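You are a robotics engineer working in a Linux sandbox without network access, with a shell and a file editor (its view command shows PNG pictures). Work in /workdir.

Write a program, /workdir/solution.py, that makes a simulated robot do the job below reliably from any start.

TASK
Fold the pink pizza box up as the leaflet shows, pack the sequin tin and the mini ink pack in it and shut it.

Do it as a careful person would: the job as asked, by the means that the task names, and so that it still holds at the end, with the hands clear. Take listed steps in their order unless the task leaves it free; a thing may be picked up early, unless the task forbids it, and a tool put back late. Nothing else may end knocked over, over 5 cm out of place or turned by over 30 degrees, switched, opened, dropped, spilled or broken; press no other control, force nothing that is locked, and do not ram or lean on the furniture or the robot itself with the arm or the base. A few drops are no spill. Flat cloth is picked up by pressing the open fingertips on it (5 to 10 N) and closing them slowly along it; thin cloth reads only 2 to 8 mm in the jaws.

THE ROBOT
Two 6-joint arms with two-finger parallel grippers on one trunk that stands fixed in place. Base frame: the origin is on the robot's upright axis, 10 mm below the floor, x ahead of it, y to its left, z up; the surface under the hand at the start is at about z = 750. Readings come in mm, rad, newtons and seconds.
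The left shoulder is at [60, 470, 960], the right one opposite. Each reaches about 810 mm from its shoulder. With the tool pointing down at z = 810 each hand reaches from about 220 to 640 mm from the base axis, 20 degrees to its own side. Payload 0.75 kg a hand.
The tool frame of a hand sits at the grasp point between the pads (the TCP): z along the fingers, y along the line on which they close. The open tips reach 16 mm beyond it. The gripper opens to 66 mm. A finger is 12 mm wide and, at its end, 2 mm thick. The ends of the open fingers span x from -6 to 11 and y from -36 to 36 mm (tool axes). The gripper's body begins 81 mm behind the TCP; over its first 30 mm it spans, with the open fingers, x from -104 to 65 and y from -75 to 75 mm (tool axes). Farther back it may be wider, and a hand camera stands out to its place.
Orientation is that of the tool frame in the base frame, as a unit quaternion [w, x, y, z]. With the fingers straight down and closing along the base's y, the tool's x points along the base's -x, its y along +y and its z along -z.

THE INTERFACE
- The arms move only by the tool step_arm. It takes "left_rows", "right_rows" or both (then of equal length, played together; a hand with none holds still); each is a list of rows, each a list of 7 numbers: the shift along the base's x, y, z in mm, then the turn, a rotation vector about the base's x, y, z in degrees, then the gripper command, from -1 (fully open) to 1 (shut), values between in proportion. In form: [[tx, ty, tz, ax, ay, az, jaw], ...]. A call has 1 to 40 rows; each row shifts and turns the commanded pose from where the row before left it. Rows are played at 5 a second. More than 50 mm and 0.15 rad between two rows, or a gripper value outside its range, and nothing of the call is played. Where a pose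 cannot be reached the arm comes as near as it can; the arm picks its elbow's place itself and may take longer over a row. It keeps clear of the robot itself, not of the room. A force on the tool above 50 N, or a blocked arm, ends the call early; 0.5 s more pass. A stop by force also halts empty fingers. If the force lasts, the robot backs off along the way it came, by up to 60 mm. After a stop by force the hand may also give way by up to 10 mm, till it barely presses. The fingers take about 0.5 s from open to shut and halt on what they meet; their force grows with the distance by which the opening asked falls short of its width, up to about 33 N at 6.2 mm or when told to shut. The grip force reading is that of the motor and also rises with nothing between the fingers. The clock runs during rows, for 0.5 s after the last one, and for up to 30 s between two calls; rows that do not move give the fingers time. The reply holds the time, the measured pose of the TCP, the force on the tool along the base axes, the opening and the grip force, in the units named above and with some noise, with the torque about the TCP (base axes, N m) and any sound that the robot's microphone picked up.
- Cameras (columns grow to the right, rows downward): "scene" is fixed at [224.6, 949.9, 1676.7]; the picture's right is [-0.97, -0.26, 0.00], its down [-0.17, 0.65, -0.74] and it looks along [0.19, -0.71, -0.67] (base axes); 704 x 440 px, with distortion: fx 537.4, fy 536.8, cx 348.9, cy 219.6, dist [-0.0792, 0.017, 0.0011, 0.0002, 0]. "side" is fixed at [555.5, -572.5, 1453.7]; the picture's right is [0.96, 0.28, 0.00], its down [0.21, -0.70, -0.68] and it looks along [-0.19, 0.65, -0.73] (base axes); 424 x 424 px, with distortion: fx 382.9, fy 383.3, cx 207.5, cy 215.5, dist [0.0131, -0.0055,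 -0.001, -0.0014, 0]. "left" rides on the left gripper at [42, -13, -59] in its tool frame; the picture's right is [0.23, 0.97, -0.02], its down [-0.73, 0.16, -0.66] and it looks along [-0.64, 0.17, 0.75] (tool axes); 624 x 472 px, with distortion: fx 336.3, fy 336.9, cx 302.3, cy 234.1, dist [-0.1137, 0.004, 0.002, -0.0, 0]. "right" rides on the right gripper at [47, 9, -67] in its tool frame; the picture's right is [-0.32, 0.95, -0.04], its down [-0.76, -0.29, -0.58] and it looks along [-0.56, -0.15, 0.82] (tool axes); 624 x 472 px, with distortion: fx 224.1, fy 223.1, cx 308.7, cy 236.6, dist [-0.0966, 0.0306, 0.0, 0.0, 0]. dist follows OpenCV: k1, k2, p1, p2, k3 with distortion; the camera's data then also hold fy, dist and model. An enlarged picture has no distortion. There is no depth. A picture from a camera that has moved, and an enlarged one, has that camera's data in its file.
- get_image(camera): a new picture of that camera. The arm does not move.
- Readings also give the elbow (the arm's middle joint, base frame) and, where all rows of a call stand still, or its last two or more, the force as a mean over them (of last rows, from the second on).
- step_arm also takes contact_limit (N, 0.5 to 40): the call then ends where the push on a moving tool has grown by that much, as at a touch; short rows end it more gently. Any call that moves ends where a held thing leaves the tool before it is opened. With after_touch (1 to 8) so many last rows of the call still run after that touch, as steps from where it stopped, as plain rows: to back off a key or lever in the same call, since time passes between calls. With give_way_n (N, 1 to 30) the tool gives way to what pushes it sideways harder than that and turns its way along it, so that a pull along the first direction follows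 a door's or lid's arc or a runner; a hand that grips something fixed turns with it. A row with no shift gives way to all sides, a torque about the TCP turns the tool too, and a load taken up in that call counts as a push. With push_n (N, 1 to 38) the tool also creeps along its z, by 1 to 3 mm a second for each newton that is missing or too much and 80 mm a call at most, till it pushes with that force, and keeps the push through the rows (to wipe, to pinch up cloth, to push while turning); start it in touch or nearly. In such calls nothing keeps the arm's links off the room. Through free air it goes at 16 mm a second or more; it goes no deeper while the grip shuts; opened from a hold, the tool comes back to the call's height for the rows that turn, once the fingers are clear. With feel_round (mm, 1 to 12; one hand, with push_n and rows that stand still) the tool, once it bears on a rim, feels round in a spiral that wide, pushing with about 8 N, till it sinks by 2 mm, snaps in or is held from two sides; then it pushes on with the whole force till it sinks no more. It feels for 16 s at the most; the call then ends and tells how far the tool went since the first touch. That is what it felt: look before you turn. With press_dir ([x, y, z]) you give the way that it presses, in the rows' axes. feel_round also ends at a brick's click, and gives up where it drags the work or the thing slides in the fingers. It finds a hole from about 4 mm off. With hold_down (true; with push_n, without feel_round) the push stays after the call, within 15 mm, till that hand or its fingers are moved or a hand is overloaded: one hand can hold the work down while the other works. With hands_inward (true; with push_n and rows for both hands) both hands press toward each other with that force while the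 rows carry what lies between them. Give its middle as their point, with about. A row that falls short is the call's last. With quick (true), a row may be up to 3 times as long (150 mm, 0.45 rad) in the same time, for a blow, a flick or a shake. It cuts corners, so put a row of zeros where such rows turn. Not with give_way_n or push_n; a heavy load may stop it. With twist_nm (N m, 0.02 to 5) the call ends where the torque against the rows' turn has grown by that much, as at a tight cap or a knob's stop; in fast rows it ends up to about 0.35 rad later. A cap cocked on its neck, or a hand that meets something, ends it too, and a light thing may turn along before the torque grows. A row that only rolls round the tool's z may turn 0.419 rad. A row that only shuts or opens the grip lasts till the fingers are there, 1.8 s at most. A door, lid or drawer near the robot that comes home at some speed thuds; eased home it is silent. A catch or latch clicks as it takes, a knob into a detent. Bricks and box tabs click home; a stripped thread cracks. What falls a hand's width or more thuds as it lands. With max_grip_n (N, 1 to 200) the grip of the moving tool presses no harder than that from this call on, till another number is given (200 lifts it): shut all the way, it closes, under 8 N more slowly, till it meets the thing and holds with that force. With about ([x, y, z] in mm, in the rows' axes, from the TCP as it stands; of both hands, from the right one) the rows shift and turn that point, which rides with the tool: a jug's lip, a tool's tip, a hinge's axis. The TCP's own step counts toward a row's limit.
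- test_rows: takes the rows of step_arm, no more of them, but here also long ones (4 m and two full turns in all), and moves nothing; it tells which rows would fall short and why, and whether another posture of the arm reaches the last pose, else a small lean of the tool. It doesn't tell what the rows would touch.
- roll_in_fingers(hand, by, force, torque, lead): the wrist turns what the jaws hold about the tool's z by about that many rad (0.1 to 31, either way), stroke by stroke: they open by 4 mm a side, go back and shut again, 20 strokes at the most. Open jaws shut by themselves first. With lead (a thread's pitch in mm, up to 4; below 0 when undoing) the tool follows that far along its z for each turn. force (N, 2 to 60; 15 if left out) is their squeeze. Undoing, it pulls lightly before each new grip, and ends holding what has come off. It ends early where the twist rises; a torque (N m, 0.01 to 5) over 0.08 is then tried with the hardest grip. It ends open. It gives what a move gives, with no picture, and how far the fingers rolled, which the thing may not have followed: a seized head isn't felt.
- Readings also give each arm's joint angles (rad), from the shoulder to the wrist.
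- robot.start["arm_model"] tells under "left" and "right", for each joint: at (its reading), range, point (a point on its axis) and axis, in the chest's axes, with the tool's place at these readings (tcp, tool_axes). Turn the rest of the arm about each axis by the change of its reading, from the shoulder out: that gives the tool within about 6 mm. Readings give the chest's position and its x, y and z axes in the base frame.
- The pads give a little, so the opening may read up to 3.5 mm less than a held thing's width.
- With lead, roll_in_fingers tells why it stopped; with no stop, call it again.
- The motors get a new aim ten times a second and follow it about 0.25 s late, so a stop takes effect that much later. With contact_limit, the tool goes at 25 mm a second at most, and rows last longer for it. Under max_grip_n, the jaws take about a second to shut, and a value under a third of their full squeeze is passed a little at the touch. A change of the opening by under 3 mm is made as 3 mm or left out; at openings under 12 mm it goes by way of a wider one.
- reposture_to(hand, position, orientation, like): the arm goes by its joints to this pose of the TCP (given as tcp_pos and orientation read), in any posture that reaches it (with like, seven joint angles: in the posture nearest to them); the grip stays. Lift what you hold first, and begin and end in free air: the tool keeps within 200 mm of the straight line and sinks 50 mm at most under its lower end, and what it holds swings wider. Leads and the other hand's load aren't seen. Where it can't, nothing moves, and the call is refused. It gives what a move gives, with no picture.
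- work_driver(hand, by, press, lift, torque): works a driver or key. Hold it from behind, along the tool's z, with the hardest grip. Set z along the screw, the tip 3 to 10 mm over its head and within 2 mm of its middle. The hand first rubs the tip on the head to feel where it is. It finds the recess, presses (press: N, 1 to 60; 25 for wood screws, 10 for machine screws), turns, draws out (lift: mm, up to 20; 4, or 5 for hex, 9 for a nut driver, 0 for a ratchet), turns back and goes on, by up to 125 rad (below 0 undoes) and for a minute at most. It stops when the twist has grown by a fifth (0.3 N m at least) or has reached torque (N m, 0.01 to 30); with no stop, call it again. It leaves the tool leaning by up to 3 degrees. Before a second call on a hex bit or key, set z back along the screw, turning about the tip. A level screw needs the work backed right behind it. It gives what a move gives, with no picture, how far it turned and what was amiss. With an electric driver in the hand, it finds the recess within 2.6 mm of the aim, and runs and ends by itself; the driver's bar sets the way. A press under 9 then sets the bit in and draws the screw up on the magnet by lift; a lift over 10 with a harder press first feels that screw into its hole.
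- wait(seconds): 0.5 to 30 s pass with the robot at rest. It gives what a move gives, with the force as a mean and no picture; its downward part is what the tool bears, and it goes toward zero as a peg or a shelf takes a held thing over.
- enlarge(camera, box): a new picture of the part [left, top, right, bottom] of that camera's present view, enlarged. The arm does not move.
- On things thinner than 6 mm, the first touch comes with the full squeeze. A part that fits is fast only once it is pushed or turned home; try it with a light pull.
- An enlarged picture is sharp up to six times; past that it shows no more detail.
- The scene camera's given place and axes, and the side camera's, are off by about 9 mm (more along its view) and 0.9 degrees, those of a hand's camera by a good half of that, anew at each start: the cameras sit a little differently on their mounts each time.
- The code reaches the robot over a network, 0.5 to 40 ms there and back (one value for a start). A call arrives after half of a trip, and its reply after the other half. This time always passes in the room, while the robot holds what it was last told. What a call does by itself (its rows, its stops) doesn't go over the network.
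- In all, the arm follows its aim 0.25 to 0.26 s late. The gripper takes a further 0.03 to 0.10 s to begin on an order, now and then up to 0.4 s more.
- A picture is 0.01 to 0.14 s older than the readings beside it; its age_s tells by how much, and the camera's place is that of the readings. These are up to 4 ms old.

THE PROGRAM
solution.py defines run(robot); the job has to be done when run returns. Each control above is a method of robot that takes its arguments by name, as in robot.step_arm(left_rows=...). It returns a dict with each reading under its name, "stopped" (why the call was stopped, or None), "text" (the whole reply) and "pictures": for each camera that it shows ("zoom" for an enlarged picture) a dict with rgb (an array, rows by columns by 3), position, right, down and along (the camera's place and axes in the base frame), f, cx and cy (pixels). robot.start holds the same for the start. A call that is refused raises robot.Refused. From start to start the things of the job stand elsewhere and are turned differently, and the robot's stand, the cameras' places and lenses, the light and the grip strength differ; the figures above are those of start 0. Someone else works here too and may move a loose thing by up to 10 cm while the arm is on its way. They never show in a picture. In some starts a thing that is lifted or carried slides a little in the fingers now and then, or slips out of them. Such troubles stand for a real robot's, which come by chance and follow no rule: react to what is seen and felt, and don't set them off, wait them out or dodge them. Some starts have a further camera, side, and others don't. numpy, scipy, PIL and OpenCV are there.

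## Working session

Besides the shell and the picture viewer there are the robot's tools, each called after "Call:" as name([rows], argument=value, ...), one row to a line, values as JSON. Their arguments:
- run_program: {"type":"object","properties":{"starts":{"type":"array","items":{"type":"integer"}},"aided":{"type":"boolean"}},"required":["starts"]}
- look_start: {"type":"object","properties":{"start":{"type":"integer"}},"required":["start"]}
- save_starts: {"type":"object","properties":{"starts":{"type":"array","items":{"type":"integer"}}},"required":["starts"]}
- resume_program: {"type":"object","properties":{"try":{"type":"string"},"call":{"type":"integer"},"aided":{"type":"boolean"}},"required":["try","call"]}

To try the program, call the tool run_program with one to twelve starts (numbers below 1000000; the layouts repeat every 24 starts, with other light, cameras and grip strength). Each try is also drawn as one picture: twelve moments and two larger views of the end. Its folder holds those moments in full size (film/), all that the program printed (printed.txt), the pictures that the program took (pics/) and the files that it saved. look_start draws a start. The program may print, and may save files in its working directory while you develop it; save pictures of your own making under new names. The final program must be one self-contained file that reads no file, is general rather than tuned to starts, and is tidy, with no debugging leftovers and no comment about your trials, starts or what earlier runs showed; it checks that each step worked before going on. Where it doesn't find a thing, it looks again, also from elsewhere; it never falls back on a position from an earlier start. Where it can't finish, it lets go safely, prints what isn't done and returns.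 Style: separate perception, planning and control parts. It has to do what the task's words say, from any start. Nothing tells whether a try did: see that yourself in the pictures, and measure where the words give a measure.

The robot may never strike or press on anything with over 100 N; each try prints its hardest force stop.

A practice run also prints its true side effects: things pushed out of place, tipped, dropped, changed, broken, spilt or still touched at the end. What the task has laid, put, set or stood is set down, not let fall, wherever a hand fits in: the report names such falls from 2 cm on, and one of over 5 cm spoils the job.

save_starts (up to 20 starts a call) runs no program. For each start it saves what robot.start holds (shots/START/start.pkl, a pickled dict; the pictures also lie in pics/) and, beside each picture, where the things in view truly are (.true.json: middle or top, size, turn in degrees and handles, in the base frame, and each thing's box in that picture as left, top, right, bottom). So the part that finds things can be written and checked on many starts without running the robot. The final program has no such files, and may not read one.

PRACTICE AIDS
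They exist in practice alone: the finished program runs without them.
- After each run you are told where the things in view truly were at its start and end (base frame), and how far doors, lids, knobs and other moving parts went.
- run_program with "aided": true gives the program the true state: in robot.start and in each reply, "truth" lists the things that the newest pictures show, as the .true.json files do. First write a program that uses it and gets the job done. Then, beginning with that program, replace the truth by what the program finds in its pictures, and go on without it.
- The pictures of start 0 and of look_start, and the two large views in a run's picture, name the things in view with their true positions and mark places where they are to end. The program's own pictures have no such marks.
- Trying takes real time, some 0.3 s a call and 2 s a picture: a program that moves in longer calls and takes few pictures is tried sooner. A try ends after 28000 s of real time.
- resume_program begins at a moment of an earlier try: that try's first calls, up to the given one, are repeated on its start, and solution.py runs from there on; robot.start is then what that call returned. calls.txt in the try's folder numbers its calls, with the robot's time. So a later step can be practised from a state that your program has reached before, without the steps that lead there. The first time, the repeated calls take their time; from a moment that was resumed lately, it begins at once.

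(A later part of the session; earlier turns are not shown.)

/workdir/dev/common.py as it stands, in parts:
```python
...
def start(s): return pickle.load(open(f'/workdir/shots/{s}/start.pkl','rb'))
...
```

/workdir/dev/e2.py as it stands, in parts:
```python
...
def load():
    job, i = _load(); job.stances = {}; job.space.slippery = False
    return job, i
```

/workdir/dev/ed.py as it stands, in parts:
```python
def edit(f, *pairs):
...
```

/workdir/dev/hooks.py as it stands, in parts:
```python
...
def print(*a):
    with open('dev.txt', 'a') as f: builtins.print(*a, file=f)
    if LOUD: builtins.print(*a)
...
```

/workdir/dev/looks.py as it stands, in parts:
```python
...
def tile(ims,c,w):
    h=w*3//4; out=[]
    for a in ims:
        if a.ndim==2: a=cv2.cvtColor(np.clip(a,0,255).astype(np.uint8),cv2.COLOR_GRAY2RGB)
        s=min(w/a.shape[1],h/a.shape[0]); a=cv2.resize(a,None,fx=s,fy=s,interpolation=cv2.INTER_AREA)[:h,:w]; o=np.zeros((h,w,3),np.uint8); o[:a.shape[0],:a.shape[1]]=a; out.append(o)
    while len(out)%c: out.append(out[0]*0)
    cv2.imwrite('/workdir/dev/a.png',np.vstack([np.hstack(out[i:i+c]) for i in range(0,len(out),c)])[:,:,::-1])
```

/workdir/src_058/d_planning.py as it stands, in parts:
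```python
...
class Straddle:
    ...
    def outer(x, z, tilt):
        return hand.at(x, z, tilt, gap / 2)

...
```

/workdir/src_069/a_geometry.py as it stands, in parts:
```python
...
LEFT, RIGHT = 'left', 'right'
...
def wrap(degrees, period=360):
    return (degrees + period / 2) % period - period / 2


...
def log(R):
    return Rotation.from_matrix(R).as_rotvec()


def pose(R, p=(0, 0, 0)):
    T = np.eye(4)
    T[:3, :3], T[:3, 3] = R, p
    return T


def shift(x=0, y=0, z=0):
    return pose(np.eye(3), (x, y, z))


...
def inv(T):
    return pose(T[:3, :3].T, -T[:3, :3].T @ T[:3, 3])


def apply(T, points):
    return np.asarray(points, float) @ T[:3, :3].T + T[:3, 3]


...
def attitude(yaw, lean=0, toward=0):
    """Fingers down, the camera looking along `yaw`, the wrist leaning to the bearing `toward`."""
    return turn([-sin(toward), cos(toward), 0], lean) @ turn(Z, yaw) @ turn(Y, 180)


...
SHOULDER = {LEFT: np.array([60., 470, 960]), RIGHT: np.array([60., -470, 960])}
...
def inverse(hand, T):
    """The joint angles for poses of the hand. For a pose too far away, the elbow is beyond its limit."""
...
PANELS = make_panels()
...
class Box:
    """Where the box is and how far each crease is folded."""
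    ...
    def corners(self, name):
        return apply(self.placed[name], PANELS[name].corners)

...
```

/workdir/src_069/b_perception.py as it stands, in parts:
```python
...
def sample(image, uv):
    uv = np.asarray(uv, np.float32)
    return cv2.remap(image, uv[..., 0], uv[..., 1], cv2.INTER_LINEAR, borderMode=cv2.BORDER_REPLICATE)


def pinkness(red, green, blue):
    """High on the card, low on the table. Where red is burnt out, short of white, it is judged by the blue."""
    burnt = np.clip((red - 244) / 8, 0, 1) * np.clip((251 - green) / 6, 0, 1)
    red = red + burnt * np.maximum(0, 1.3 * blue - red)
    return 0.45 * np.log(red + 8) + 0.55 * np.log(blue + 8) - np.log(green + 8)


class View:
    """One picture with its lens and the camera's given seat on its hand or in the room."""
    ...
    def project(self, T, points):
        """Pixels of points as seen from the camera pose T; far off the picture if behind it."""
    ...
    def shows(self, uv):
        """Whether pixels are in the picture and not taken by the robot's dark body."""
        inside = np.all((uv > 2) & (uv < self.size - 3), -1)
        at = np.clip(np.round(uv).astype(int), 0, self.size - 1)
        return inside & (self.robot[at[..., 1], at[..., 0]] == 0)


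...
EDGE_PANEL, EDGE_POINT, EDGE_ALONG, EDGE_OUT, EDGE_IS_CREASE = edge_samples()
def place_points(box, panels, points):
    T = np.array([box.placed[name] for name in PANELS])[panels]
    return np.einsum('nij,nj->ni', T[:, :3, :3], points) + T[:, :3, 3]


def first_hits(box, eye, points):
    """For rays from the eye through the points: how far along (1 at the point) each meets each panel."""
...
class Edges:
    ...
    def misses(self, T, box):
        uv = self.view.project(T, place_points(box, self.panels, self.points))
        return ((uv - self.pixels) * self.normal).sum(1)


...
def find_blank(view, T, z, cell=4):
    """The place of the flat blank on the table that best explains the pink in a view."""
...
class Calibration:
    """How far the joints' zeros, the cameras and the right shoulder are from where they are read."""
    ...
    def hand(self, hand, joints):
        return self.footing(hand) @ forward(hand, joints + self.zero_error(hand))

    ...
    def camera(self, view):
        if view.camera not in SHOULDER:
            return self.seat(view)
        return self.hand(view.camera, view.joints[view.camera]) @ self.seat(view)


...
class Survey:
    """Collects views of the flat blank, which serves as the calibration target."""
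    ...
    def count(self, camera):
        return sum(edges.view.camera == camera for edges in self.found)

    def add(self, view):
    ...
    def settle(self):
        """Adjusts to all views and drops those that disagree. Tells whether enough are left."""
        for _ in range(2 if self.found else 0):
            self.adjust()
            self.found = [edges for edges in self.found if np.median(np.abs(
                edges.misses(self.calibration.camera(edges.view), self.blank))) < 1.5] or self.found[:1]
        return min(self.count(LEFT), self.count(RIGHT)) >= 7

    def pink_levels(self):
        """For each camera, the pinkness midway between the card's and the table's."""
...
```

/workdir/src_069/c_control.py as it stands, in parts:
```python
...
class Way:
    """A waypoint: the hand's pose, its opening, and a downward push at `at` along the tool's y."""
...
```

View /workdir/dev/a.png

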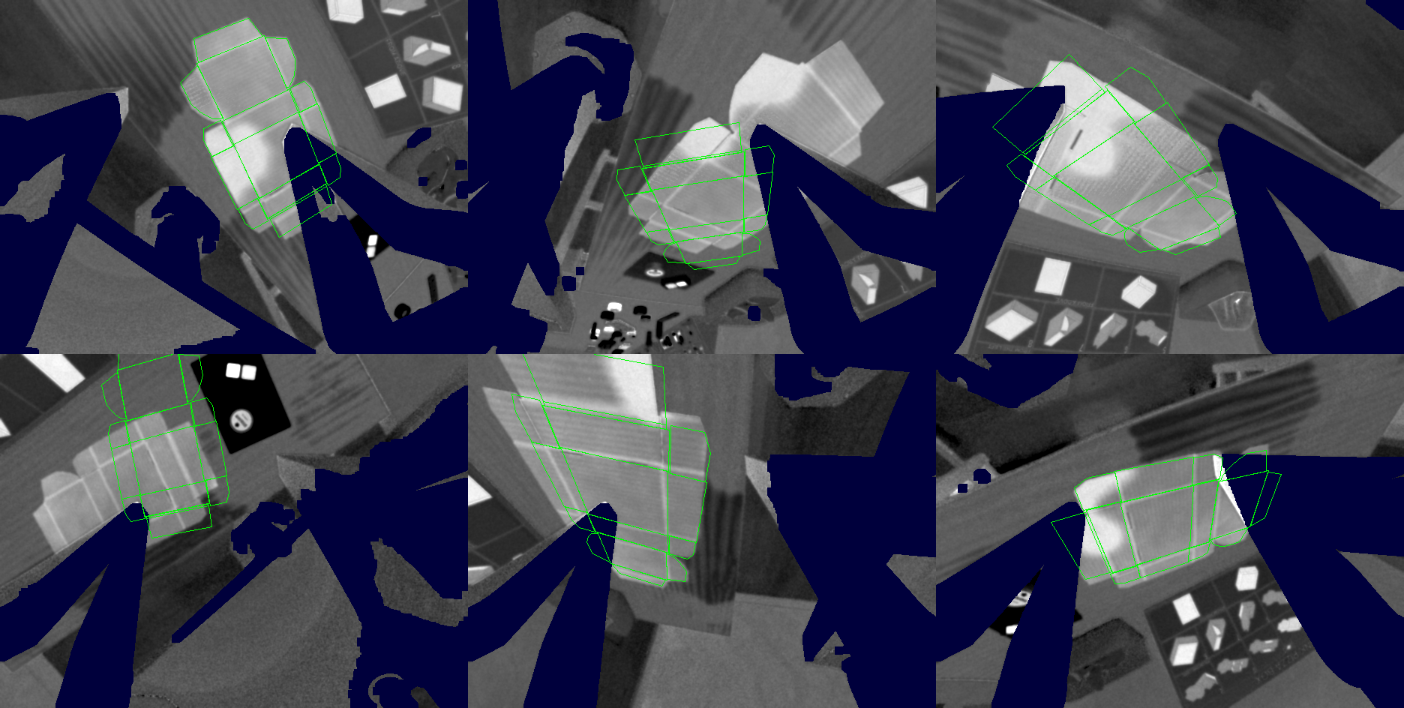

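```bash
cd /workdir; sed -n '/^class Table/,$p' src/b_perception.py
```

```text
class Table:
    """The table's front edge, the foot of what stands at its back, and the board on it."""

    CELL = 4

    def __init__(self, survey):
        self.z = survey.blank['z'] - CARD / 2
        self.grid = grid = table_grid(self.z, self.CELL)
        colour, slope = self.mosaic(survey)
        self.board = self.find_board(colour)
        on_blank = np.isfinite(first_hits(survey.blank, 1e6 * Z, grid.reshape(-1, 3))).any(0).reshape(slope.shape)
        lines = ((slope > 0.22) & (self.board.beside(grid) > 30) & (grid[..., 0] > PLATFORM_FRONT)
                 & (cv2.dilate(on_blank.astype(np.uint8), np.ones((7, 7))) == 0))
        self.front = self.find_front(grid[lines & (grid[..., 0] < 430)])
        _, parts, stats, _ = cv2.connectedComponentsWithStats((lines & (self.inward(grid) > 280)).astype(np.uint8))
        standing = (parts > 0) & (stats[parts, cv2.CC_STAT_AREA] > 25)
        foot = np.where(standing, grid[..., 0], grid[-1, 0, 0]).min(0)
        paper = ((np.abs(grid[..., 0] - foot - 35) < 23) & (colour[..., 2] > 0)).sum(0) > 2
        self.leaflet, self.tubs = ((np.where(kind, foot, 1e3) + np.abs(grid[0, :, 1] - grid[0, :, 1:2])).min(1)
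                                   for kind in (True, binary_opening(~paper, np.ones(15))))

    def mosaic(self, survey):
        """Seen from above, the colour against the table's and its slope, as medians over the views."""
        colours, slopes = [], []
        for edges in survey.found:
            view, T = edges.view, survey.calibration.camera(edges.view)
            uv = view.project(T, self.grid)
            pixel = ((self.grid - T[:3, 3]) ** 2).sum(-1) / (T[2, 3] - self.z) / view.focal[0]
            wood = np.median(sample(view.logs, [edges.pixels + 6 * edges.normal]), 1)
            colours.append(np.where((view.shows(uv) & (pixel < 7))[..., None], sample(view.logs, uv) - wood, np.nan))
            slopes.append(2 * np.concatenate(np.gradient(colours[-1], axis=(0, 1)), -1))
        colour, slope = (np.ma.median(np.ma.masked_invalid(layers), 0).filled(0) for layers in (colours, slopes))
        return colour, np.linalg.norm(slope, axis=-1)

    def find_board(self, colour):
        green = (colour @ [-1, 1, 0] > 0.14) & (colour @ [0, 1, -1] > -0.36) & (colour[..., 0] < -0.3)
        green = cv2.morphologyEx((green & (self.grid[..., 0] < 640)).astype(np.uint8), cv2.MORPH_OPEN, np.ones((3, 3)))
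        count, parts, stats, _ = cv2.connectedComponentsWithStats(cv2.dilate(green, np.ones((7, 7))))
        if count < 2:
            return Block(shift(), (0, 0))
        cells = self.grid[(parts == 1 + stats[1:, cv2.CC_STAT_AREA].argmax()) & (green > 0)]
        middle, size, yaw = cv2.minAreaRect(cells[:, :2].astype(np.float32))
        return Block(shift(*middle, self.z + BOARD_HEIGHT) @ turn(Z, yaw), np.add(size, 2 * self.CELL))

    @staticmethod
    def find_front(points):
        """The line x = a + b y through most of the points."""
        best = (50, 0, 0)
        for b in np.arange(-0.6, 0.6, 0.01):
            votes = np.convolve(np.histogram(points[:, 0] - b * points[:, 1], 150, (0, 450))[0], np.ones(3), 'same')
            best = max(best, (votes.max(), 3 * votes.argmax() + 1.5, b))
        return best[1:]

    def inward(self, points):
        """How far points are from the front edge."""
        a, b = self.front
        return (points[..., 0] - a - b * points[..., 1]) / np.hypot(1, b)

    def distance(self, points):
        """How far points are from the board, from the leaflet, which leans back, and from the tubs."""
        leaflet, tubs = (np.interp(points[..., 1], self.grid[0, :, 1], foot) - points[..., 0]
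                         for foot in (self.leaflet, self.tubs))
        height = points[..., 2] - self.z
        return np.minimum.reduce([leaflet + LEAFLET_SLOPE * height, self.board.distance(points),
                                  np.maximum(tubs - 0.15 * height, height - TUB_HEIGHT)])


class Item:
    """A thing to be packed, known by the print on its top."""

    def __init__(self, name, size, rounding, patches):
        self.name, self.shape = name, Block(shift(), size, rounding)
        self.patches = [(Block(shift(x, y), (width, length), radius), np.log(np.add(rgb, 8)))
                        for x, y, width, length, radius, rgb in patches]
        cells = stamp(size[0] / 2, 1.5, 0)
        self.points = cells[self.shape.beside(cells) < 0]
        self.pattern = self.painted(self.points)

    def painted(self, points):
        """The print at these points, with zero mean and unit norm."""
        colours, on_top = np.zeros(points.shape), self.shape.beside(points) < 0
        for patch, colour in self.patches:
            colours += (colour - colours) * np.clip(0.5 - patch.beside(points) / 1.5, 0, 1)[..., None]
        colours = (colours - colours[on_top].mean()) * on_top[..., None]
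        return colours / np.linalg.norm(colours)

    def spot(self, view, T, z, cell=2):
        """Where in one view something looks most like it: x, y, z, yaw and size in percent."""
        grid = table_grid(z, cell)[90:330, 60:560]
        uv = view.project(T, grid)
        image, best = sample(view.logs, uv), (-1, None)
        inside = np.all((uv > 0) & (uv < view.size), -1)
        for yaw in range(0, 360, 15):
            cells = stamp(46, cell, yaw)
            pattern, mask = self.painted(cells), self.shape.beside(cells) < 0
            spread = correlate((image ** 2).sum(2), mask) - correlate(image.sum(2), mask) ** 2 / (3 * mask.sum())
            score = sum(correlate(image[..., c], pattern[..., c]) for c in range(3))
            score *= inside / np.sqrt(np.abs(spread) + 0.1 * mask.sum())
            if score.max() > best[0]:
                best = score.max(), np.r_[grid.reshape(-1, 3)[score.argmax()], yaw, 100]
        return best[1]

    def likeness(self, view, T, place):
        points = apply(shift(*place[:3]) @ turn(Z, place[3]), self.points * place[4] / 100)
        colours = sample(view.logs, [view.project(T, points)])[0]
        return (colours * self.pattern).sum() / np.sqrt((colours.var() + 0.01) * colours.size)

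    def find(self, views, calibration, table):
        """The thing as a block, or None unless two of the views show it at the same place."""
        sights = [(view, calibration.camera(view)) for view in views]
        z = table.z + BOARD_HEIGHT / 2 + self.shape.size[2]

        def cost(place):
            return (((place[2] - z) / 40) ** 2 + ((place[4] - 100) / 50) ** 2
                    - sum(max(self.likeness(*sight, place), 0) ** 3 for sight in sights))

        def fit_from(view, T):
            spot = self.spot(view, T, z)
            ray = np.r_[(spot[:3] - T[:3, 3]) / (z - T[2, 3]), 0, 0]
            return descend(cost, min((spot + rise * ray for rise in range(-10, 13, 2)), key=cost))

        place = min((fit_from(*sight) for sight in sights), key=lambda fit: fit.fun).x
        self.last = [self.likeness(*sight, place) for sight in sights]
        if sorted(self.likeness(*sight, place) for sight in sights)[-2] < 0.55:
            return None
        return self.block(place)

    def find_again(self, view, T, thing):
        """The thing as one view shows it close to where it was, at the same height; or None."""
        def place(change):
            return np.r_[thing.top + [*change[:2], 0], thing.yaw + change[2], 100 * thing.size[0] / self.shape.size[0]]

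        def cost(change):
            return -self.likeness(view, T, place(change))

        start = min(((x, y, 0) for x in range(-12, 13, 3) for y in range(-12, 13, 3)), key=cost)
        fit = descend(cost, start)
        self.last = [-fit.fun]
        return self.block(place(fit.x)) if fit.fun < -0.55 else None

    def block(self, place):
        scale = place[4] / 100
        return Block(shift(*place[:3]) @ turn(Z, place[3]), self.shape.size * scale, self.shape.rounding * scale)


TIN = Item('sequin tin', (50, 50, 16), 25, [
    (0, 0, 60, 60, 0, (215, 215, 220)), (0, 0, 42.5, 42.5, 21.2, (65, 78, 140)),
    (0, 0.7, 29, 5, 0, (155, 160, 195)), (0, 12, 7, 7, 3.5, (220, 200, 130))])
INK_PACK = Item('mini ink pack', (77, 42.5, 17), 0, [
    (0, 0, 90, 60, 0, (220, 185, 135)), (-15.3, 3.6, 29, 29, 3, (70, 58, 58)), (15.3, 3.6, 29, 29, 3, (70, 58, 58)),
    (-15.3, 3.6, 24, 24, 2, (185, 60, 75)), (15.3, 3.6, 24, 24, 2, (235, 140, 175))])
ITEMS = (TIN, INK_PACK)


class Tracker:
    """Fits the half-folded box to views from calibrated cameras. Reaches and tolerances are in mm."""

    def __init__(self, views, calibration, pink_levels, near):
        self.sights = []
        for view in views:
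            T = calibration.camera(view)
            self.sights.append((view, T, view.focal[0] / np.linalg.norm(T[:3, 3] - near)))
        self.masks = [(np.clip((view.pink - pink_levels[view.camera]) / 0.04, -1, 1) * (view.robot == 0))[::4, ::4]
                      for view in views]

    def overlap(self, corners):
        """How much more pink than other things there is in the silhouette."""
        total = 0
        for (view, T, scale), mask in zip(self.sights, self.masks):
            shape = np.zeros(mask.shape, np.uint8)
            for outline in np.split(view.project(T, corners).astype(np.int32), CORNER_COUNTS[:-1]):
                cv2.fillConvexPoly(shape, outline, 1, shift=2)
            total += mask[shape > 0].sum() / scale ** 2
        return total

    def slide(self, box):
        """Slides and turns the box onto the pink."""
        corners = apply(inv(box.frame), box.all_corners())
        moves = np.array([(x, y, a / 3) for x in (0, -1, 1) for y in (0, -1, 1) for a in (0, -1, 1)])
        place, step = np.array([box['x'], box['y'], box['yaw']]), 48
        while step > 2:
            best = np.argmax([self.overlap(apply(shift(x, y, box['z']) @ turn(Z, yaw), corners))
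                              for x, y, yaw in place + step * moves])
            place, step = place + step * moves[best], step if best else step / 2
        return box.but(zip(('x', 'y', 'yaw'), place))

    def edges(self, box, reach, without):
        return [Edges(view, T, box, max(1, round(reach * scale)), without) for view, T, scale in self.sights]

    def support(self, box, without=(), tolerance=1.5):
        """For each panel: how many of its edge points should show, and how many of them do."""
        expected = found = np.zeros(len(PANELS))
        for edges, (_, T, scale) in zip(self.edges(box, tolerance + 1, without), self.sights):
            closeness = np.exp(-0.5 * (edges.misses(T, box) / scale / tolerance) ** 2)
            expected = expected + np.bincount(edges.expected, minlength=len(PANELS))
            found = found + np.bincount(edges.panels, closeness, len(PANELS))
        return expected, found

    def evidence(self, box, without=(), tolerance=1.5):
        expected, found = self.support(box, without, tolerance)
        return found.sum() - 0.3 * expected.sum()

    def refine(self, box, spreads, reaches, without=()):
        """Adjusts the values named in `spreads` till the edges fit."""
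        def changed(x):
            return box.but({key: box[key] + d for key, d in zip(spreads, x)})

        def residuals(x):
            moved = changed(x)
            return np.concatenate([soften(edges.misses(T, moved) / scale, max(0.8, reach / 4))
                                   * np.where(edges.outline, 1, 0.5) for edges, (_, T, scale) in zip(found, self.sights)])

        x = np.zeros(len(spreads))
        for reach in reaches:
            found = self.edges(changed(x), reach, without)
            x = solve(residuals, list(spreads.values()), x)
        return changed(x)

    def align(self, box, without):
        """Shifts each camera by the little that makes its view agree with the box, for the arms have some play."""
        for i, (view, T, scale) in enumerate(self.sights):
            x = np.zeros(3)
            for reach in (6, 3):
                edges = Edges(view, shift(*x) @ T, box, max(1, round(reach * scale)), without)
                x = solve(lambda x: soften(edges.misses(shift(*x) @ T, box) / scale, reach / 4)[edges.outline], (1, 1, 0.3), x)
            self.sights[i] = view, shift(*x) @ T, scale

    def scan(self, box, names, afresh):
        """Tries all angles of these creases from the base outward; afresh, without the panels still to come."""
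        names = [name for name in HINGES if name in names]
        for i, name in enumerate(names):
            without = hanging_on(names[i + 1:]) if afresh else ()
            box = max((box.but({name: angle}) for angle in (box[name], *range(0, 125, 4))),
                      key=lambda bent: self.evidence(bent, without, 2) - 0.3 * abs(bent[name] - box[name]))
            box = self.refine(box, {name: 3}, (3,), without)
        return box

    def locate(self, starts, without=()):
        """The place that fits best, searched from these."""
        return max((self.refine(start, PLACE_SPREADS, (16, 8, 4, 2), without) for start in (*starts, *map(self.slide, starts))),
                   key=lambda moved: self.evidence(moved, without))

    def relocate(self, box):
        """The box where it is now; a place far from the known one has to fit clearly better."""
        near, anywhere = self.refine(box, PLACE_SPREADS, (8, 4, 2)), self.locate([box])
        return anywhere if self.evidence(anywhere) > max(self.evidence(near), 0) + 30 else near

    def likeliest(self, guesses, loose):
        """The one of these boxes that fits best, once its place and its loose creases are adjusted."""
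        spreads = {**PLACE_SPREADS, **dict.fromkeys(loose, 2)}
        return max((self.refine(self.locate([guess]), spreads, (6, 3, 2)) for guess in guesses), key=self.evidence)

    def track(self, box, expected, loose):
        """The box as it is now, and the share of its edges that show.

        `expected` holds the values that the last action should have changed, `loose` the creases that can have moved.
        """
        def polish(box, without=()):
            return self.refine(box, {**PLACE_SPREADS, **dict.fromkeys(sorted(loose), 2)}, (6, 3, 2), without)

        angles = {name: expected[name] for name in HINGES if name in expected}
        unsure = hanging_on(angles)
        located = polish(self.locate([box.but(expected)] + [box] * ('x' in expected), unsure), unsure)
        self.align(located, unsure)
        guesses = [located.but(angles)] + [located.but({name: box[name] for name in angles})] * (len(angles) > 1)
        guesses += [self.scan(located, angles, True)] * (len(angles) > 1)
        guesses = [located.but(angles)] + [self.scan(guess, angles, False) for guess in guesses if angles]
        box = max(map(polish, guesses), key=lambda guess: self.evidence(guess) - 0.5 * sum(
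            min(abs(guess[name] - angle), 30) for name, angle in angles.items()))
        amiss = [name for name, e, f in zip(PANELS, *self.support(box)) if f < 0.4 * e - 3]
        amiss = {*amiss, *(PANELS[name].parent for name in amiss)} & set(loose)
        if amiss:
            box = max((box, *(polish(self.scan(box, amiss, afresh)) for afresh in (False, True))),
                      key=lambda guess: self.evidence(guess) + 5 * (guess is box))
        expected, found = self.support(box)
        return box, found.sum() / max(expected.sum(), 150)


class Eyes:
    """Takes pictures."""

    def __init__(self, robot, rig):
        self.robot, self.rig = robot, rig
        self.calibration, self.pink_levels = Calibration(), {}
        self.wide = {camera: View(camera, picture, robot.start) for camera, picture in robot.start['pictures'].items()}
        self.fixed = [camera for camera in self.wide if camera not in SHOULDER]

    def view(self, camera):
        return View(camera, self.robot.get_image(camera=camera)['pictures'][camera], self.rig.reply)

    def close_up(self, camera, points, margin=45):
        """A view that is enlarged round these points."""
        wide = self.wide[camera]
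        T = self.calibration.seat(wide)
        if camera in SHOULDER:
            T = self.calibration.hand(camera, self.rig.joints(camera)) @ T
        uv = wide.project(T, points)
        pad = margin * wide.focal[0] / np.linalg.norm(points.mean(0) - T[:3, 3])
        share = max(((np.ptp(uv, axis=0) + 2 * pad) / wide.size).max(), 1 / 6)
        if share > 0.75:
            return self.view(camera)
        size = wide.size * share
        corner = np.clip((uv.min(0) + uv.max(0) - size) / 2, 0, wide.size - size)
        reply = self.robot.enlarge(camera=camera, box=[int(v) for v in (*corner, *(corner + size))])
        return View(camera, reply['pictures']['zoom'], self.rig.reply)

    def tracker(self, cameras, corners, margin):
        views = [self.close_up(camera, corners, margin) for camera in cameras if camera in self.pink_levels]
        return Tracker(views, self.calibration, self.pink_levels, corners.mean(0))
```

```bash
cd /workdir/dev; cat > t.py <<'EOF'
from common import *
from d_planning import *
L=pickle.load(open('/workdir/runs/069_start32/log.pkl','rb'))[:64]
def px(i,pts):
    im=list(L[i][2]['pictures'].values())[0]['rgb']
    for n,(u,v) in pts.items():
        u,v=int(u*624/468),int(v*624/468); c=im[v-3:v+4,u-3:u+4].reshape(-1,3).mean(0); print(i,n,c.round(),'%.3f'%pinkness(*c))
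px(7,{'card lit':(235,70),'card shade':(240,160),'table':(300,20),'table shade':(185,150),'table bright':(150,90),'card lit2':(275,200)})
px(13,{'card lit':(380,100),'card shade':(290,90),'table':(430,30),'table shade':(290,30),'table bright':(185,120),'card lit2':(230,190)})
px(35,{'card lit':(150,110),'card2':(70,160),'table':(80,70),'table2':(220,170)})
px(41,{'card lit':(150,150),'card shade':(175,15),'table':(20,130),'table2':(260,200),'table shade':(260,60)})
im=list(L[13][2]['pictures'].values())[0]['rgb']; print(np.bincount(im[...,0].ravel(),minlength=256)[225:])
EOF
python3 t.py; cat common.py | head -30; ls ../shots | wc -l; ls ../runs | grep -E '^0(5[4-9]|6[49])' | wc -l
```

```text
7 card lit [242. 197. 210.] 0.124
7 card shade [177. 118. 123.] 0.198
7 table [205. 167. 158.] 0.060
7 table shade [161. 131. 125.] 0.063
7 table bright [233. 216. 205.] 0.004
7 card lit2 [236. 193. 206.] 0.122
13 card lit [242. 191. 205.] 0.137
13 card shade [200. 133. 140.] 0.202
13 table [215. 177. 168.] 0.060
13 table shade [176. 144. 137.] 0.058
13 table bright [234. 205. 194.] 0.026
13 card lit2 [242. 203. 217.] 0.112
35 card lit [231. 199. 216.] 0.107
35 card2 [236. 203. 223.] 0.117
35 table [210. 183. 179.] 0.049
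35 table2 [220. 220. 221.] -0.000
41 card lit [238. 212. 232.] 0.098
41 card shade [185. 127. 139.] 0.207
41 table [215. 206. 205.] 0.015
41 table2 [222. 216. 208.] -0.008
41 table shade [143. 122. 117.] 0.051
[1845 1387 1044  934  918 1067 1347 2122 2897 3380 3408 2400 1748 1768 2386 3699 5201 5547 4419 3188 1985  994  395  120   27    7    2    1    0    0    0]
import json,glob,pickle,numpy as np
def truth(s):
    T={}
    for f in sorted(glob.glob(f'/workdir/shots/{s}/pics/*.true.json')):
        for t in json.load(open(f))['things']: T[t['name']]=t
    return T
def start(s): return pickle.load(open(f'/workdir/shots/{s}/start.pkl','rb'))
import sys; sys.path.append('/workdir/src')
np.set_printoptions(precision=2,suppress=True,linewidth=200)
def loadlog(n): return pickle.load(open(sorted(glob.glob(f'/workdir/runs/{n}')or glob.glob(f'/workdir/runs/{n}*'))[-1]+'/log.pkl','rb'))
36
59
```

```bash
cd /workdir/dev; cat > ds.py <<'EOF'
"""ds.py PART: survey replays -> /tmp/ds/RUN.pkl (views with calibrated poses)"""
from common import *
from d_planning import *
import b_perception as bp, os
os.makedirs('/tmp/ds',exist_ok=True)
runs={}
for d in sorted(glob.glob('/workdir/runs/05[5689]*')+glob.glob('/workdir/runs/06[49]*')):
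    if os.path.exists(d+'/log.pkl'): runs[d.split('start')[-1]]=d
_p=bp.pinkness
for d in list(runs.values())[int(sys.argv[1])::2]:
    bp.pinkness=(lambda r,g,b: 1.3*(.25*np.log(r+8)+.75*np.log(b+8)-np.log(g+8))) if d.endswith('t32') else _p
    L=pickle.load(open(d+'/log.pkl','rb'))[:64]; s=Survey(); raw=[]
    for n,k,r in L:
        if 'left_force' in r: last={q:v for q,v in r.items() if q!='pictures'}
        if n=='get_image' or (n=='enlarge' and k['camera'] in('scene','side') and s.blank):
            raw.append((k['camera'],list(r['pictures'].values())[0],last)); s.add(View(*raw[-1]))
    ok=s.settle(); print(d[14:],ok,s.count(LEFT),s.count(RIGHT),end='; ',flush=True)
    pickle.dump((raw,s.calibration.errors,s.blank.values),open('/tmp/ds/'+d[14:]+'.pkl','wb')); del L
EOF
export OMP_NUM_THREADS=1 OPENBLAS_NUM_THREADS=1; python3 ds.py 0 > /tmp/o0 & python3 ds.py 1 > /tmp/o1; wait; cat /tmp/o0 /tmp/o1
```

```text
055_start0 True 9 9; 064_start5 True 9 9; 058_start1 True 9 9; 059_start2 True 9 9; 058_start4 True 9 9; 059_start8 True 9 9; 059_start18 True 9 9; 059_start11 True 9 9; 059_start15 True 9 9; 064_start19 True 9 9; 064_start20 True 9 9; 064_start22 True 9 9; 069_start121 True 9 9; 069_start28 True 9 9; 069_start31 True 9 9; 069_start33 True 9 9; 069_start98 True 9 9; 055_start12 True 9 9; 056_start7 True 9 9; 064_start13 True 9 9; 069_start3 True 9 7; 056_start6 True 9 9; 069_start10 True 9 9; 059_start9 True 9 9; 064_start14 True 9 9; 064_start16 True 9 9; 064_start17 True 9 9; 069_start21 True 9 8; 064_start23 True 9 9; 069_start24 True 9 9; 069_start30 True 9 9; 069_start32 True 9 8; 069_start47 True 9 9; 
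```

```bash
cd /workdir/dev; cat > ds2.py <<'EOF'
from common import *
from d_planning import *
D={}
cut=~EDGE_IS_CREASE
for f in sorted(glob.glob('/tmp/ds/*.pkl')):
    raw,err,vals=pickle.load(open(f,'rb')); cal=Calibration(err); b=Box(vals)
    pin=place_points(b,EDGE_PANEL[cut],(EDGE_POINT-6*EDGE_OUT)[cut]); pout=place_points(b,EDGE_PANEL[cut],(EDGE_POINT+6*EDGE_OUT)[cut])
    ok=np.isinf(first_hits(b,1e6*Z,pout).min(0)); pin,pout=pin[ok],pout[ok]
    for cam,pic,rd in raw:
        v=View(cam,pic,rd); T=cal.camera(v); a,c=v.project(T,pin),v.project(T,pout); k=v.shows(a)&v.shows(c)
        if k.sum()<20 or cam=='side': continue
        sm=cv2.GaussianBlur(v.rgb.astype(np.float32),(0,0),.7); top=np.percentile(sm.reshape(-1,3),99.5,axis=0)
        sm=cv2.blur(sm,(3,3))
        D.setdefault((f[8:-4].split('start')[1],cam),[]).append(np.c_[sample(sm,[a[k]])[0],sample(sm,[c[k]])[0],np.tile(top,(k.sum(),1))])
pickle.dump({k:np.vstack(v) for k,v in D.items()},open('/tmp/ds.pkl','wb'))
EOF
python3 ds2.py; cat > t.py <<'EOF'
from common import *
from d_planning import *
D=pickle.load(open('/tmp/ds.pkl','rb'))
lg=lambda x:np.log(x+8)
F={'cur':lambda c,t:pinkness(*c.T),'.25':lambda c,t:lg(c)@[.25,-1,.75],'0':lambda c,t:lg(c)@[0,-1,1]}
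rows=[]
for k,a in D.items():
    rows.append((*[np.percentile(f(a[:,:3],a[:,6:])-f(a[:,3:6],a[:,6:]),25) for f in F.values()],k,np.median(a,0).round()))
rows.sort(key=lambda r:r[0])
for r in rows[:22]+rows[22::8]: print('%.3f %.3f %.3f'%r[:3],*r[3],r[4].astype(int))
print([np.percentile([r[i] for r in rows],[0,5,50]).round(3).tolist() for i in range(3)])
EOF
python3 t.py
```

```text
-0.003 -0.003 -0.003 31 scene [ 83  84  81  84  85  82 233 219 205]
-0.003 -0.002 -0.004 30 scene [242 211 181 237 211 173 254 253 226]
-0.003 -0.003 -0.003 17 scene [ 95  91  91  97  92  91 255 232 223]
0.002 0.002 0.002 15 scene [233 196 198 226 216 187 255 255 238]
0.016 0.018 0.008 10 scene [254 194 180 254 222 175 255 255 224]
0.050 0.053 0.046 6 scene [200 161 153 149 148 118 220 198 176]
0.051 0.061 0.076 32 right [236 206 224 223 200 199 240 237 240]
0.055 0.098 0.156 5 scene [250 179 187 248 221 178 255 249 213]
0.062 0.078 0.094 32 left [236 190 203 219 182 175 246 220 222]
0.073 0.065 0.057 3 right [223 179 178 195 175 155 237 237 218]
0.075 0.075 0.076 47 right [238 191 194 191 164 151 252 223 217]
0.076 0.086 0.102 98 right [220 181 167 202 184 142 235 226 196]
0.084 0.083 0.095 47 scene [254 205 197 200 174 147 255 233 212]
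0.086 0.131 0.183 0 scene [242 182 186 231 182 148 253 231 211]
0.090 0.075 0.104 9 right [253 209 210 230 190 167 255 247 245]
0.091 0.117 0.150 0 right [254 200 189 253 200 158 255 247 218]
0.092 0.094 0.108 11 right [241 185 195 226 191 175 251 234 227]
0.096 0.108 0.118 19 right [227 167 173 215 171 155 230 203 186]
0.100 0.092 0.097 30 right [247 197 197 247 220 184 254 244 224]
0.100 0.100 0.101 19 left [239 203 201 220 206 181 248 245 224]
0.101 0.086 0.105 21 right [254 230 233 254 244 212 255 255 255]
0.102 0.099 0.096 2 right [243 181 180 228 193 170 255 234 206]
0.107 0.137 0.176 0 left [216 184 189 206 184 155 237 236 219]
0.122 0.118 0.113 10 right [233 167 162 216 188 157 242 212 196]
0.139 0.128 0.111 32 scene [241 174 166 193 169 143 248 209 184]
0.150 0.142 0.133 6 right [217 171 167 167 160 133 230 209 188]
0.164 0.170 0.201 1 left [252 204 188 199 183 133 255 255 235]
0.176 0.159 0.158 16 right [251 190 211 187 174 158 255 226 237]
0.183 0.184 0.189 3 scene [244 182 207 204 184 170 247 222 225]
0.199 0.189 0.197 7 left [247 201 204 244 235 190 255 255 246]
0.214 0.212 0.249 14 left [252 200 191 191 178 127 255 255 233]
0.238 0.209 0.268 4 left [254 193 219 213 174 148 255 231 246]
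[[-0.003, 0.047, 0.157], [-0.003, 0.05, 0.158], [-0.004, 0.042, 0.162]]
```

```bash
cd /workdir/dev; cat > t.py <<'EOF'
from common import *
from d_planning import *
ims=[]
for s in (31,30,17,15,10,6):
    raw,err,vals=pickle.load(open(glob.glob(f'/tmp/ds/*start{s}.pkl')[0],'rb')); cal=Calibration(err); b=Box(vals)
    v=[View(*r) for r in raw if r[0]=='scene'][0]; g=v.rgb[:,:,::-1].copy()
    for n in PANELS: cv2.polylines(g,[v.project(cal.camera(v),b.corners(n)).astype(np.int32)],True,(0,255,0))
    ims.append(cv2.resize(g,(440,275))); print(s,'scene' in err,end='; ')
cv2.imwrite('a.png',np.vstack([np.hstack(ims[:3]),np.hstack(ims[3:])]))
EOF
python3 t.py; cat tr.py looks.py
```

```text
31 False; 30 False; 17 False; 15 True; 10 True; 6 True; """replays the tracker: tr.py RUNGLOB [from_call]"""
from looks import *
import time
loose={}
for k in looks(sys.argv[1]):
    ls=loose.setdefault(k.run,set()); ls|=set(k.expected)&set(HINGES)
    if 'inner wall' in ls: ls|={'front wall','wall top'}
    if 'back wall' in ls: ls|=set(hanging_on(['back wall']))
    if k.n<int((sys.argv+['0'])[2]): continue
    t=time.time(); b,q=k.tracker().track(k.before,k.expected,(ls-k.locked) if k.run.startswith('055') else k.locked); e=errs(b,k.truth,3)
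    if e or q<0.55: print(k.run,k.n,[ab(x) for x in k.expected],'q%.2f %.0fs'%(q,time.time()-t),e,flush=True)
from common import *
from d_planning import *
ab=lambda n:''.join(w[0] for w in n.split()).upper() if n in HINGES else n
class Look: pass
def looks(run, pick=lambda k:True):
    for d in sorted(glob.glob(f'/workdir/runs/{run}')):
        L=pickle.load(open(d+'/log.pkl','rb')); N=pickle.load(open(d+'/notes.pkl','rb'))
        for note in N:
            if note[0]!='look': continue
            k=Look(); _,n0,k.n,before,k.expected,k.locked,truth,errors,k.levels=note
            k.before,k.truth,k.cal,k.run=Box(before),Box(truth),Calibration(errors),d.split('/')[-1]; k.n-=1
            if not pick(k): continue
            k.views=[]
            for name,a,r in L[n0:k.n+1]:
                if name in('enlarge','get_image'): k.views.append(View(a['camera'],list(r['pictures'].values())[0],last))
                else: last=r
            k.tracker=lambda views=None,k=k:Tracker(views or k.views[:3],k.cal,k.levels,k.truth.all_corners().mean(0))
            yield k
def errs(b,t,lim=4):
    d={k:wrap(b[k]-t[k]) for k in('x','y','yaw',*HINGES)}
    return ' '.join('%s%+.0f'%(ab(k),v) for k,v in d.items() if abs(v)>(lim if k in HINGES else 2.5))
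def draw(view,cal,box,names=PANELS,col=(0,255,0),im=None):
    im=view.rgb.copy() if im is None else im
    for n in names: cv2.polylines(im,[view.project(cal.camera(view),box.corners(n)).astype(np.int32)],True,col,1)
    return im
def tile(ims,c,w):
    h=w*3//4; out=[]
    for a in ims:
        if a.ndim==2: a=cv2.cvtColor(np.clip(a,0,255).astype(np.uint8),cv2.COLOR_GRAY2RGB)
        s=min(w/a.shape[1],h/a.shape[0]); a=cv2.resize(a,None,fx=s,fy=s,interpolation=cv2.INTER_AREA)[:h,:w]; o=np.zeros((h,w,3),np.uint8); o[:a.shape[0],:a.shape[1]]=a; out.append(o)
    while len(out)%c: out.append(out[0]*0)
    cv2.imwrite('/workdir/dev/a.png',np.vstack([np.hstack(out[i:i+c]) for i in range(0,len(out),c)])[:,:,::-1])
```

View /workdir/dev/a.png

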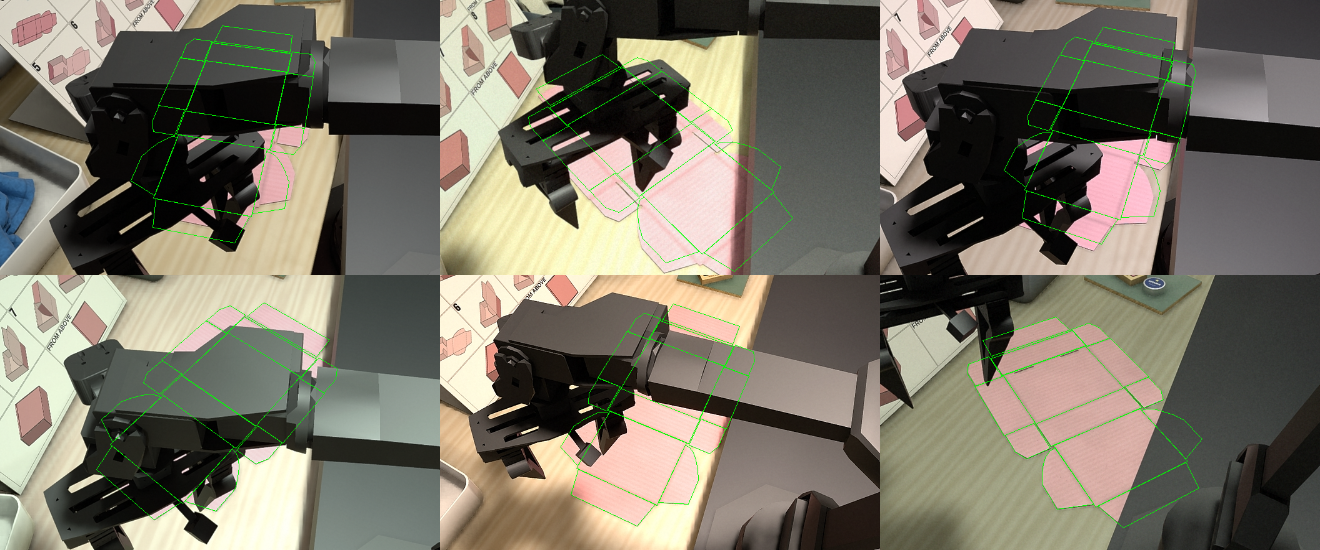

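```bash
cd /workdir/dev; cat moved.py | head -20; cat > t.py <<'EOF'
from common import *
L=pickle.load(open('/workdir/runs/069_start30/log.pkl','rb'))
for i in range(427,438):
    n,k,r=L[i]; T={t['name']:t for t in r.get('truth',[])}
    print(i,n,len(k.get('right_rows',[])),r.get('time'),r.get('right_tcp_pos'),r.get('right_force'),r.get('right_grip_width'),[(T[q]['centre'],T[q]['yaw'],T[q].get('tilt')) for q in('pink pizza box','sequin tin') if q in T],r.get('stopped'))
EOF
python3 t.py; python3 moved.py '069*' 2>&1 | tail -30 | cut -c1-220
```

```text
"""moved.py RUNGLOB: calls in which other things moved"""
from common import *
for d in sorted(glob.glob('/workdir/runs/'+sys.argv[1])):
    L=pickle.load(open(d+'/log.pkl','rb')); P={}; out=[]
    for i,(n,k,r) in enumerate(L):
        for t in r.get('truth',[]):
            if t['name'].startswith('pink pizza') or 'towel' in t['name']: continue
            c=np.array(t['centre'],float)
            if t['name'] in P and np.abs(c-P[t['name']][1]).max()>1.5 and not (t['name'] in('sequin tin','mini ink pack')):
                out.append('%s %d-%d %s'%(t['name'].split()[-1],P[t['name']][0],i,(c-P[t['name']][1]).astype(int).tolist()))
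            P[t['name']]=(i,c)
    print(d[14:],'; '.join(out)); del L
427 step_arm 2 1082.1 [311.4, -177.7, 769.9] [-5.7, -4.7, 5.3] 45.4 [([380.0, 139.0, 736.0], -12.0, 0), ([304.0, -169.0, 752.0], 167.0, 0)] None
428 step_arm 2 1083.0 [310.5, -179.4, 794.3] [7.0, 4.5, -6.4] 45.4 [([380.0, 139.0, 736.0], -12.0, 0), ([304.0, -171.0, 777.0], 167.0, 1)] None
429 step_arm 22 1088.0 [378.1, -6.2, 791.7] [-6.0, -8.4, 4.0] 45.4 [([380.0, 139.0, 736.0], -12.0, 0), ([379.0, 6.0, 777.0], 112.0, 1)] None
430 step_arm 2 1088.9 [378.6, -5.9, 792.3] [-5.9, -7.7, 3.4] 45.4 [([380.0, 139.0, 736.0], -12.0, 0), ([380.0, 6.0, 777.0], 112.0, 1)] None
431 get_image 0 None None None None [([380.0, 139.0, 736.0], -12.0, 0), ([380.0, 6.0, 777.0], 112.0, 1)] None
432 step_arm 13 1092.3 [406.9, 124.1, 816.3] [-11.5, -19.6, 3.0] 44.6 [([387.0, 190.0, 737.0], -9.0, 0), ([408.0, 136.0, 798.0], 113.0, 0)] None
433 step_arm 10 1094.1 [406.9, 127.2, 781.2] [-4.3, -6.1, -0.1] 31.3 [([380.0, 170.0, 737.0], -12.0, 0), ([406.0, 129.0, 746.0], 79.0, 0)] stopped in row 6 (right hand): the held thing left the tool; the commanded pose is now the measured one
434 reposture_to 0 1094.8 [406.4, 126.9, 780.5] [4.7, 7.9, -2.9] 19.3 [([380.0, 170.0, 736.0], -13.0, 0), ([405.0, 129.0, 746.0], 79.0, 0)] None
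435 reposture_to 0 1095.7 [407.0, 127.8, 769.3] [-5.2, -7.8, 2.6] 4.5 [([377.0, 157.0, 736.0], -15.0, 0), ([402.0, 121.0, 746.0], 77.0, 0)] None
436 step_arm 4 1097.0 [409.1, 130.1, 767.2] [-8.3, -16.2, 12.2] 0.0 [([378.0, 158.0, 736.0], -16.0, 0), ([403.0, 121.0, 746.0], 76.0, 1)] None
437 step_arm 2 1099.2 [409.4, 131.5, 767.0] [9.3, 17.7, -0.2] 52.9 [([382.0, 152.0, 737.0], -14.0, 0), ([407.0, 119.0, 746.0], 77.0, 0)] None
069_start10 tub 199-265 [2, 1, 0]
069_start121 leaflet 212-222 [2, 1, 0]
069_start21 
069_start24 
069_start28 
069_start3 leaflet 185-195 [2, 1, 0]
069_start30 
069_start31 
069_start32 
069_start33 
069_start47 
069_start98 
```

```bash
cd /workdir/dev; grep -n "^WALL\|WALL =\|WALL,\|HALF_WIDTH," ../src/a_geometry.py | head -3; cat > cl.py <<'EOF'
"""cl.py RUNGLOB: item bottom over wall top at the end of 'over', and over the floor at release"""
from common import *
import re
for d in sorted(glob.glob('/workdir/runs/'+sys.argv[1])):
    txt=[l for l in open(d+'/dev.txt') if 'FAULT' not in l]; idx=[(int(txt[i-1].split()[0]),int(l.split()[0]),txt[i-1].split()[5]) for i,l in enumerate(txt) if re.match(r'\d+ set ',l)]
    if not idx: continue
    L=pickle.load(open(d+'/log.pkl','rb')); out=[]
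    for (a,b,ez),name in zip(idx,('sequin tin','mini ink pack')):
        T={}
        for i in range(a-30,a+1): T.update({t['name']:t for t in L[i][2].get('truth',[])})
        z=T['pink pizza box']['centre'][2]; U={t['name']:t for t in L[b][2].get('truth',[])}
        out.append('%s %.0f (e%s) set %s'%(name[:3],T[name]['foot_top_z'][0]-z-53,ez,name in U and U[name]['foot_top_z'][0]-z-1))
    print(d[14:],' | '.join(out)); del L
EOF
python3 cl.py '06[49]*'
```

```text
192:WALL = 52.0
193:HALF_WIDTH, HALF_LENGTH = 81.0, 64.6
064_start13 seq 11 (e-1) set 0.0 | min 9 (e-2) set 0.0
064_start14 seq 9 (e-2) set 0.0 | min 8 (e1) set 0.0
064_start16 seq 8 (e-0) set 0.0 | min 7 (e-1) set 0.0
064_start17 seq 6 (e-2) set 0.0 | min 5 (e-4) set 0.0
064_start19 seq 6 (e-0) set 0.0 | min 6 (e-1) set 0.0
064_start20 seq 6 (e1) set 0.0 | min 8 (e0) set 0.0
064_start22 seq 9 (e1) set 0.0 | min 11 (e-0) set 0.0
064_start3 seq 7 (e-1) set 6.0 | min 11 (e-0) set 0.0
064_start5 seq 9 (e2) set 4.0 | min 10 (e-1) set 0.0
069_start10 seq 5 (e-2) set 0.0 | min 9 (e-3) set 0.0
069_start121 seq 10 (e-1) set 0.0 | min 9 (e0) set 0.0
069_start21 seq 9 (e-2) set 0.0 | min 11 (e-2) set 1.0
069_start24 seq 6 (e-2) set 0.0 | min 8 (e-2) set 0.0
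069_start28 seq 6 (e-0) set 3.0 | min 9 (e1) set -1.0
069_start3 seq 9 (e0) set 0.0 | min 12 (e-1) set 0.0
069_start30 seq -1 (e0) set -1.0 | min 11 (e-3) set 0.0
069_start31 seq -3 (e-5) set -1.0 | min 12 (e-2) set 0.0
069_start33 seq 7 (e-1) set 0.0 | min 7 (e-0) set 0.0
069_start47 seq 6 (e-3) set 0.0 | min 10 (e-0) set 0.0
069_start98 seq 8 (e-2) set 0.0 | min 12 (e-1) set 0.0
```

```bash
cd /workdir/dev; cat > e.py <<'EOF'
from ed import edit
edit('b_perception',
("        self.pink = pinkness(*smooth.transpose(2, 0, 1))\n","        self.pink, self.least_drop = pinkness(*smooth.transpose(2, 0, 1)), FAINT_DROP\n"),
("TABLE_GUESS = 742\n","TABLE_GUESS = 742\nFAINT_DROP, CLEAR_DROP = 0.035, 0.06\n"),
("-1, kernel) / 0.06,","-1, kernel) / view.least_drop,"),
("    size, best = 2 * int(330 / cell) + 1, (-np.inf, None)\n","    pink = np.clip(pink, *np.percentile(pink[seen > 0], (40, 98))) if seen.any() else pink\n    size, best = 2 * int(330 / cell) + 1, (-np.inf, None)\n"),
("self.calibration, self.blank, self.found = Calibration(), None, []","self.calibration, self.blank = Calibration(), None\n        self.found, self.unread = [], []"),
("""                self.adjust()

    def adjust""","""                self.adjust()
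        else:
            self.unread.append(view)

    def adjust"""),
(('        """Adjusts to all views and drops',"        return min(self.count(LEFT)"),
'''        """Adjusts to all views, drops those that disagree and retries the unread. Tells whether there are enough."""
        for _ in range(2 if self.found else 0):
            unread, self.unread = self.unread, []
            for view in unread:
                self.add(view)
            self.adjust()
            self.found = [edges for edges in self.found if np.median(np.abs(
                edges.misses(self.calibration.camera(edges.view), self.blank))) < 1.5] or self.found[:1]
'''),
(('        """For each camera, the pinkness midway',"\n\ndef stamp"),
'''        """For each camera, the pinkness of the table and of the card."""
        levels = {}
        for edges in self.found:
            across = edges.pixels + 4 * np.multiply.outer([1, -1], edges.normal)
            levels.setdefault(edges.view.camera, []).extend(sample(edges.view.pink, across).T)
        return {camera: np.median(values, 0) for camera, values in levels.items()}
'''),
(("        self.sights = []\n","    def overlap"),
'''        self.sights, self.masks = [], []
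        for view in views:
            T, (table, card) = calibration.camera(view), pink_levels[view.camera]
            view.least_drop = np.clip((card - table) / 2, FAINT_DROP, CLEAR_DROP)
            mask = np.clip(1.5 * (view.pink - (table + card) / 2) / view.least_drop, -1, 1) * (view.robot == 0)
            self.sights.append((view, T, view.focal[0] / np.linalg.norm(T[:3, 3] - near)))
            self.masks.append(mask[::4, ::4])

'''))
edit('d_planning',
("""    outside = high[:3, 3] - 135 * box.frame[:3, 1]
    path = np.linspace(start[:3, 3], outside, 12)""","""    outside, inside = (shift(*14 * Z - before * box.frame[:3, 1]) @ high for before in (135, 22))
    path = np.linspace(start[:3, 3], outside[:3, 3], 12)"""),
("outside[2] if beside_tray","outside[2, 3] if beside_tray"),
("[Way(pose(high[:3, :3], outside), speed=12), Way(high, speed=15)])","[Way(outside, speed=12), Way(inside, speed=15), Way(high, speed=12)])"))
EOF
python3 e.py; cat > t.py <<'EOF'
from common import *
from d_planning import *
import b_perception as bp, time
for f in sorted(glob.glob('/tmp/ds/*.pkl'))[int(sys.argv[1])::2]:
    raw,err,vals=pickle.load(open(f,'rb')); s=Survey(); good=0
    for r in raw:
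        v=View(*r)
        if v.camera in SHOULDER:
            b=find_blank(v,Calibration().camera(v),742); good+=abs(wrap(b['yaw']-vals['yaw']))<15
        s.add(v)
    un=len(s.unread); ok=s.settle(); c0=Calibration(err)
    # tip difference relative to the blank, old against new
    d=[]
    for h in SHOULDER:
        q=inverse(h,shift(380,100,750)@attitude(0,15,-90*(h==RIGHT)))
        d.append(np.linalg.norm(apply(inv(s.blank.frame),s.calibration.hand(h,q)[:3,3])-apply(inv(Box(vals).frame),c0.hand(h,q)[:3,3])))
    print(f[8:-4].split('start')[1],ok,'good',good,'unread',un,s.count(LEFT),s.count(RIGHT),s.count('scene'),np.round(d,1),end='; ',flush=True)
EOF
export OMP_NUM_THREADS=1 OPENBLAS_NUM_THREADS=1; python3 t.py 0 > /tmp/o0 & python3 t.py 1 > /tmp/o1; wait; cat /tmp/o0 /tmp/o1
```

```text
0 True good 18 unread 0 9 9 1 [0. 0.]; 6 True good 18 unread 1 9 9 1 [0. 0.]; 1 True good 15 unread 1 9 9 1 [0. 0.]; 11 True good 17 unread 0 9 9 1 [0. 0.]; 18 True good 16 unread 0 9 9 1 [0.  0.1]; 8 True good 18 unread 0 9 9 1 [0. 0.]; 13 True good 18 unread 0 9 9 1 [0. 0.]; 16 True good 16 unread 0 9 9 1 [0. 0.]; 19 True good 18 unread 0 9 9 1 [0. 0.]; 22 True good 16 unread 0 9 9 1 [0. 0.]; 5 True good 16 unread 0 9 9 1 [0. 0.]; 121 True good 17 unread 0 9 9 1 [0. 0.]; 24 True good 18 unread 0 9 9 1 [0. 0.]; 3 True good 14 unread 2 9 9 1 [0. 1.]; 31 True good 18 unread 1 9 9 0 [0. 0.]; 33 True good 16 unread 0 9 9 1 [0. 0.]; 98 True good 15 unread 0 9 9 1 [0.9 0.7]; 12 True good 18 unread 0 9 9 1 [0. 0.]; 7 True good 18 unread 0 9 9 1 [0. 0.]; 4 True good 17 unread 0 9 9 1 [0. 0.]; 15 True good 17 unread 0 9 9 1 [0. 0.]; 2 True good 15 unread 0 9 9 1 [0.  0.1]; 9 True good 17 unread 0 9 9 1 [0. 0.]; 14 True good 18 unread 0 9 9 1 [0. 0.]; 17 True good 18 unread 1 9 9 0 [0.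 0.]; 20 True good 18 unread 0 9 9 1 [0. 0.]; 23 True good 18 unread 0 9 9 1 [0. 0.]; 10 True good 17 unread 0 9 9 1 [0. 0.]; 21 True good 18 unread 0 9 9 1 [0.  0.1]; 28 True good 17 unread 0 9 9 1 [0. 0.]; 30 True good 18 unread 1 9 9 0 [0.  0.1]; 32 True good 15 unread 0 9 9 1 [0.2 0.8]; 47 True good 18 unread 0 9 9 1 [0.2 0.2]; 
```

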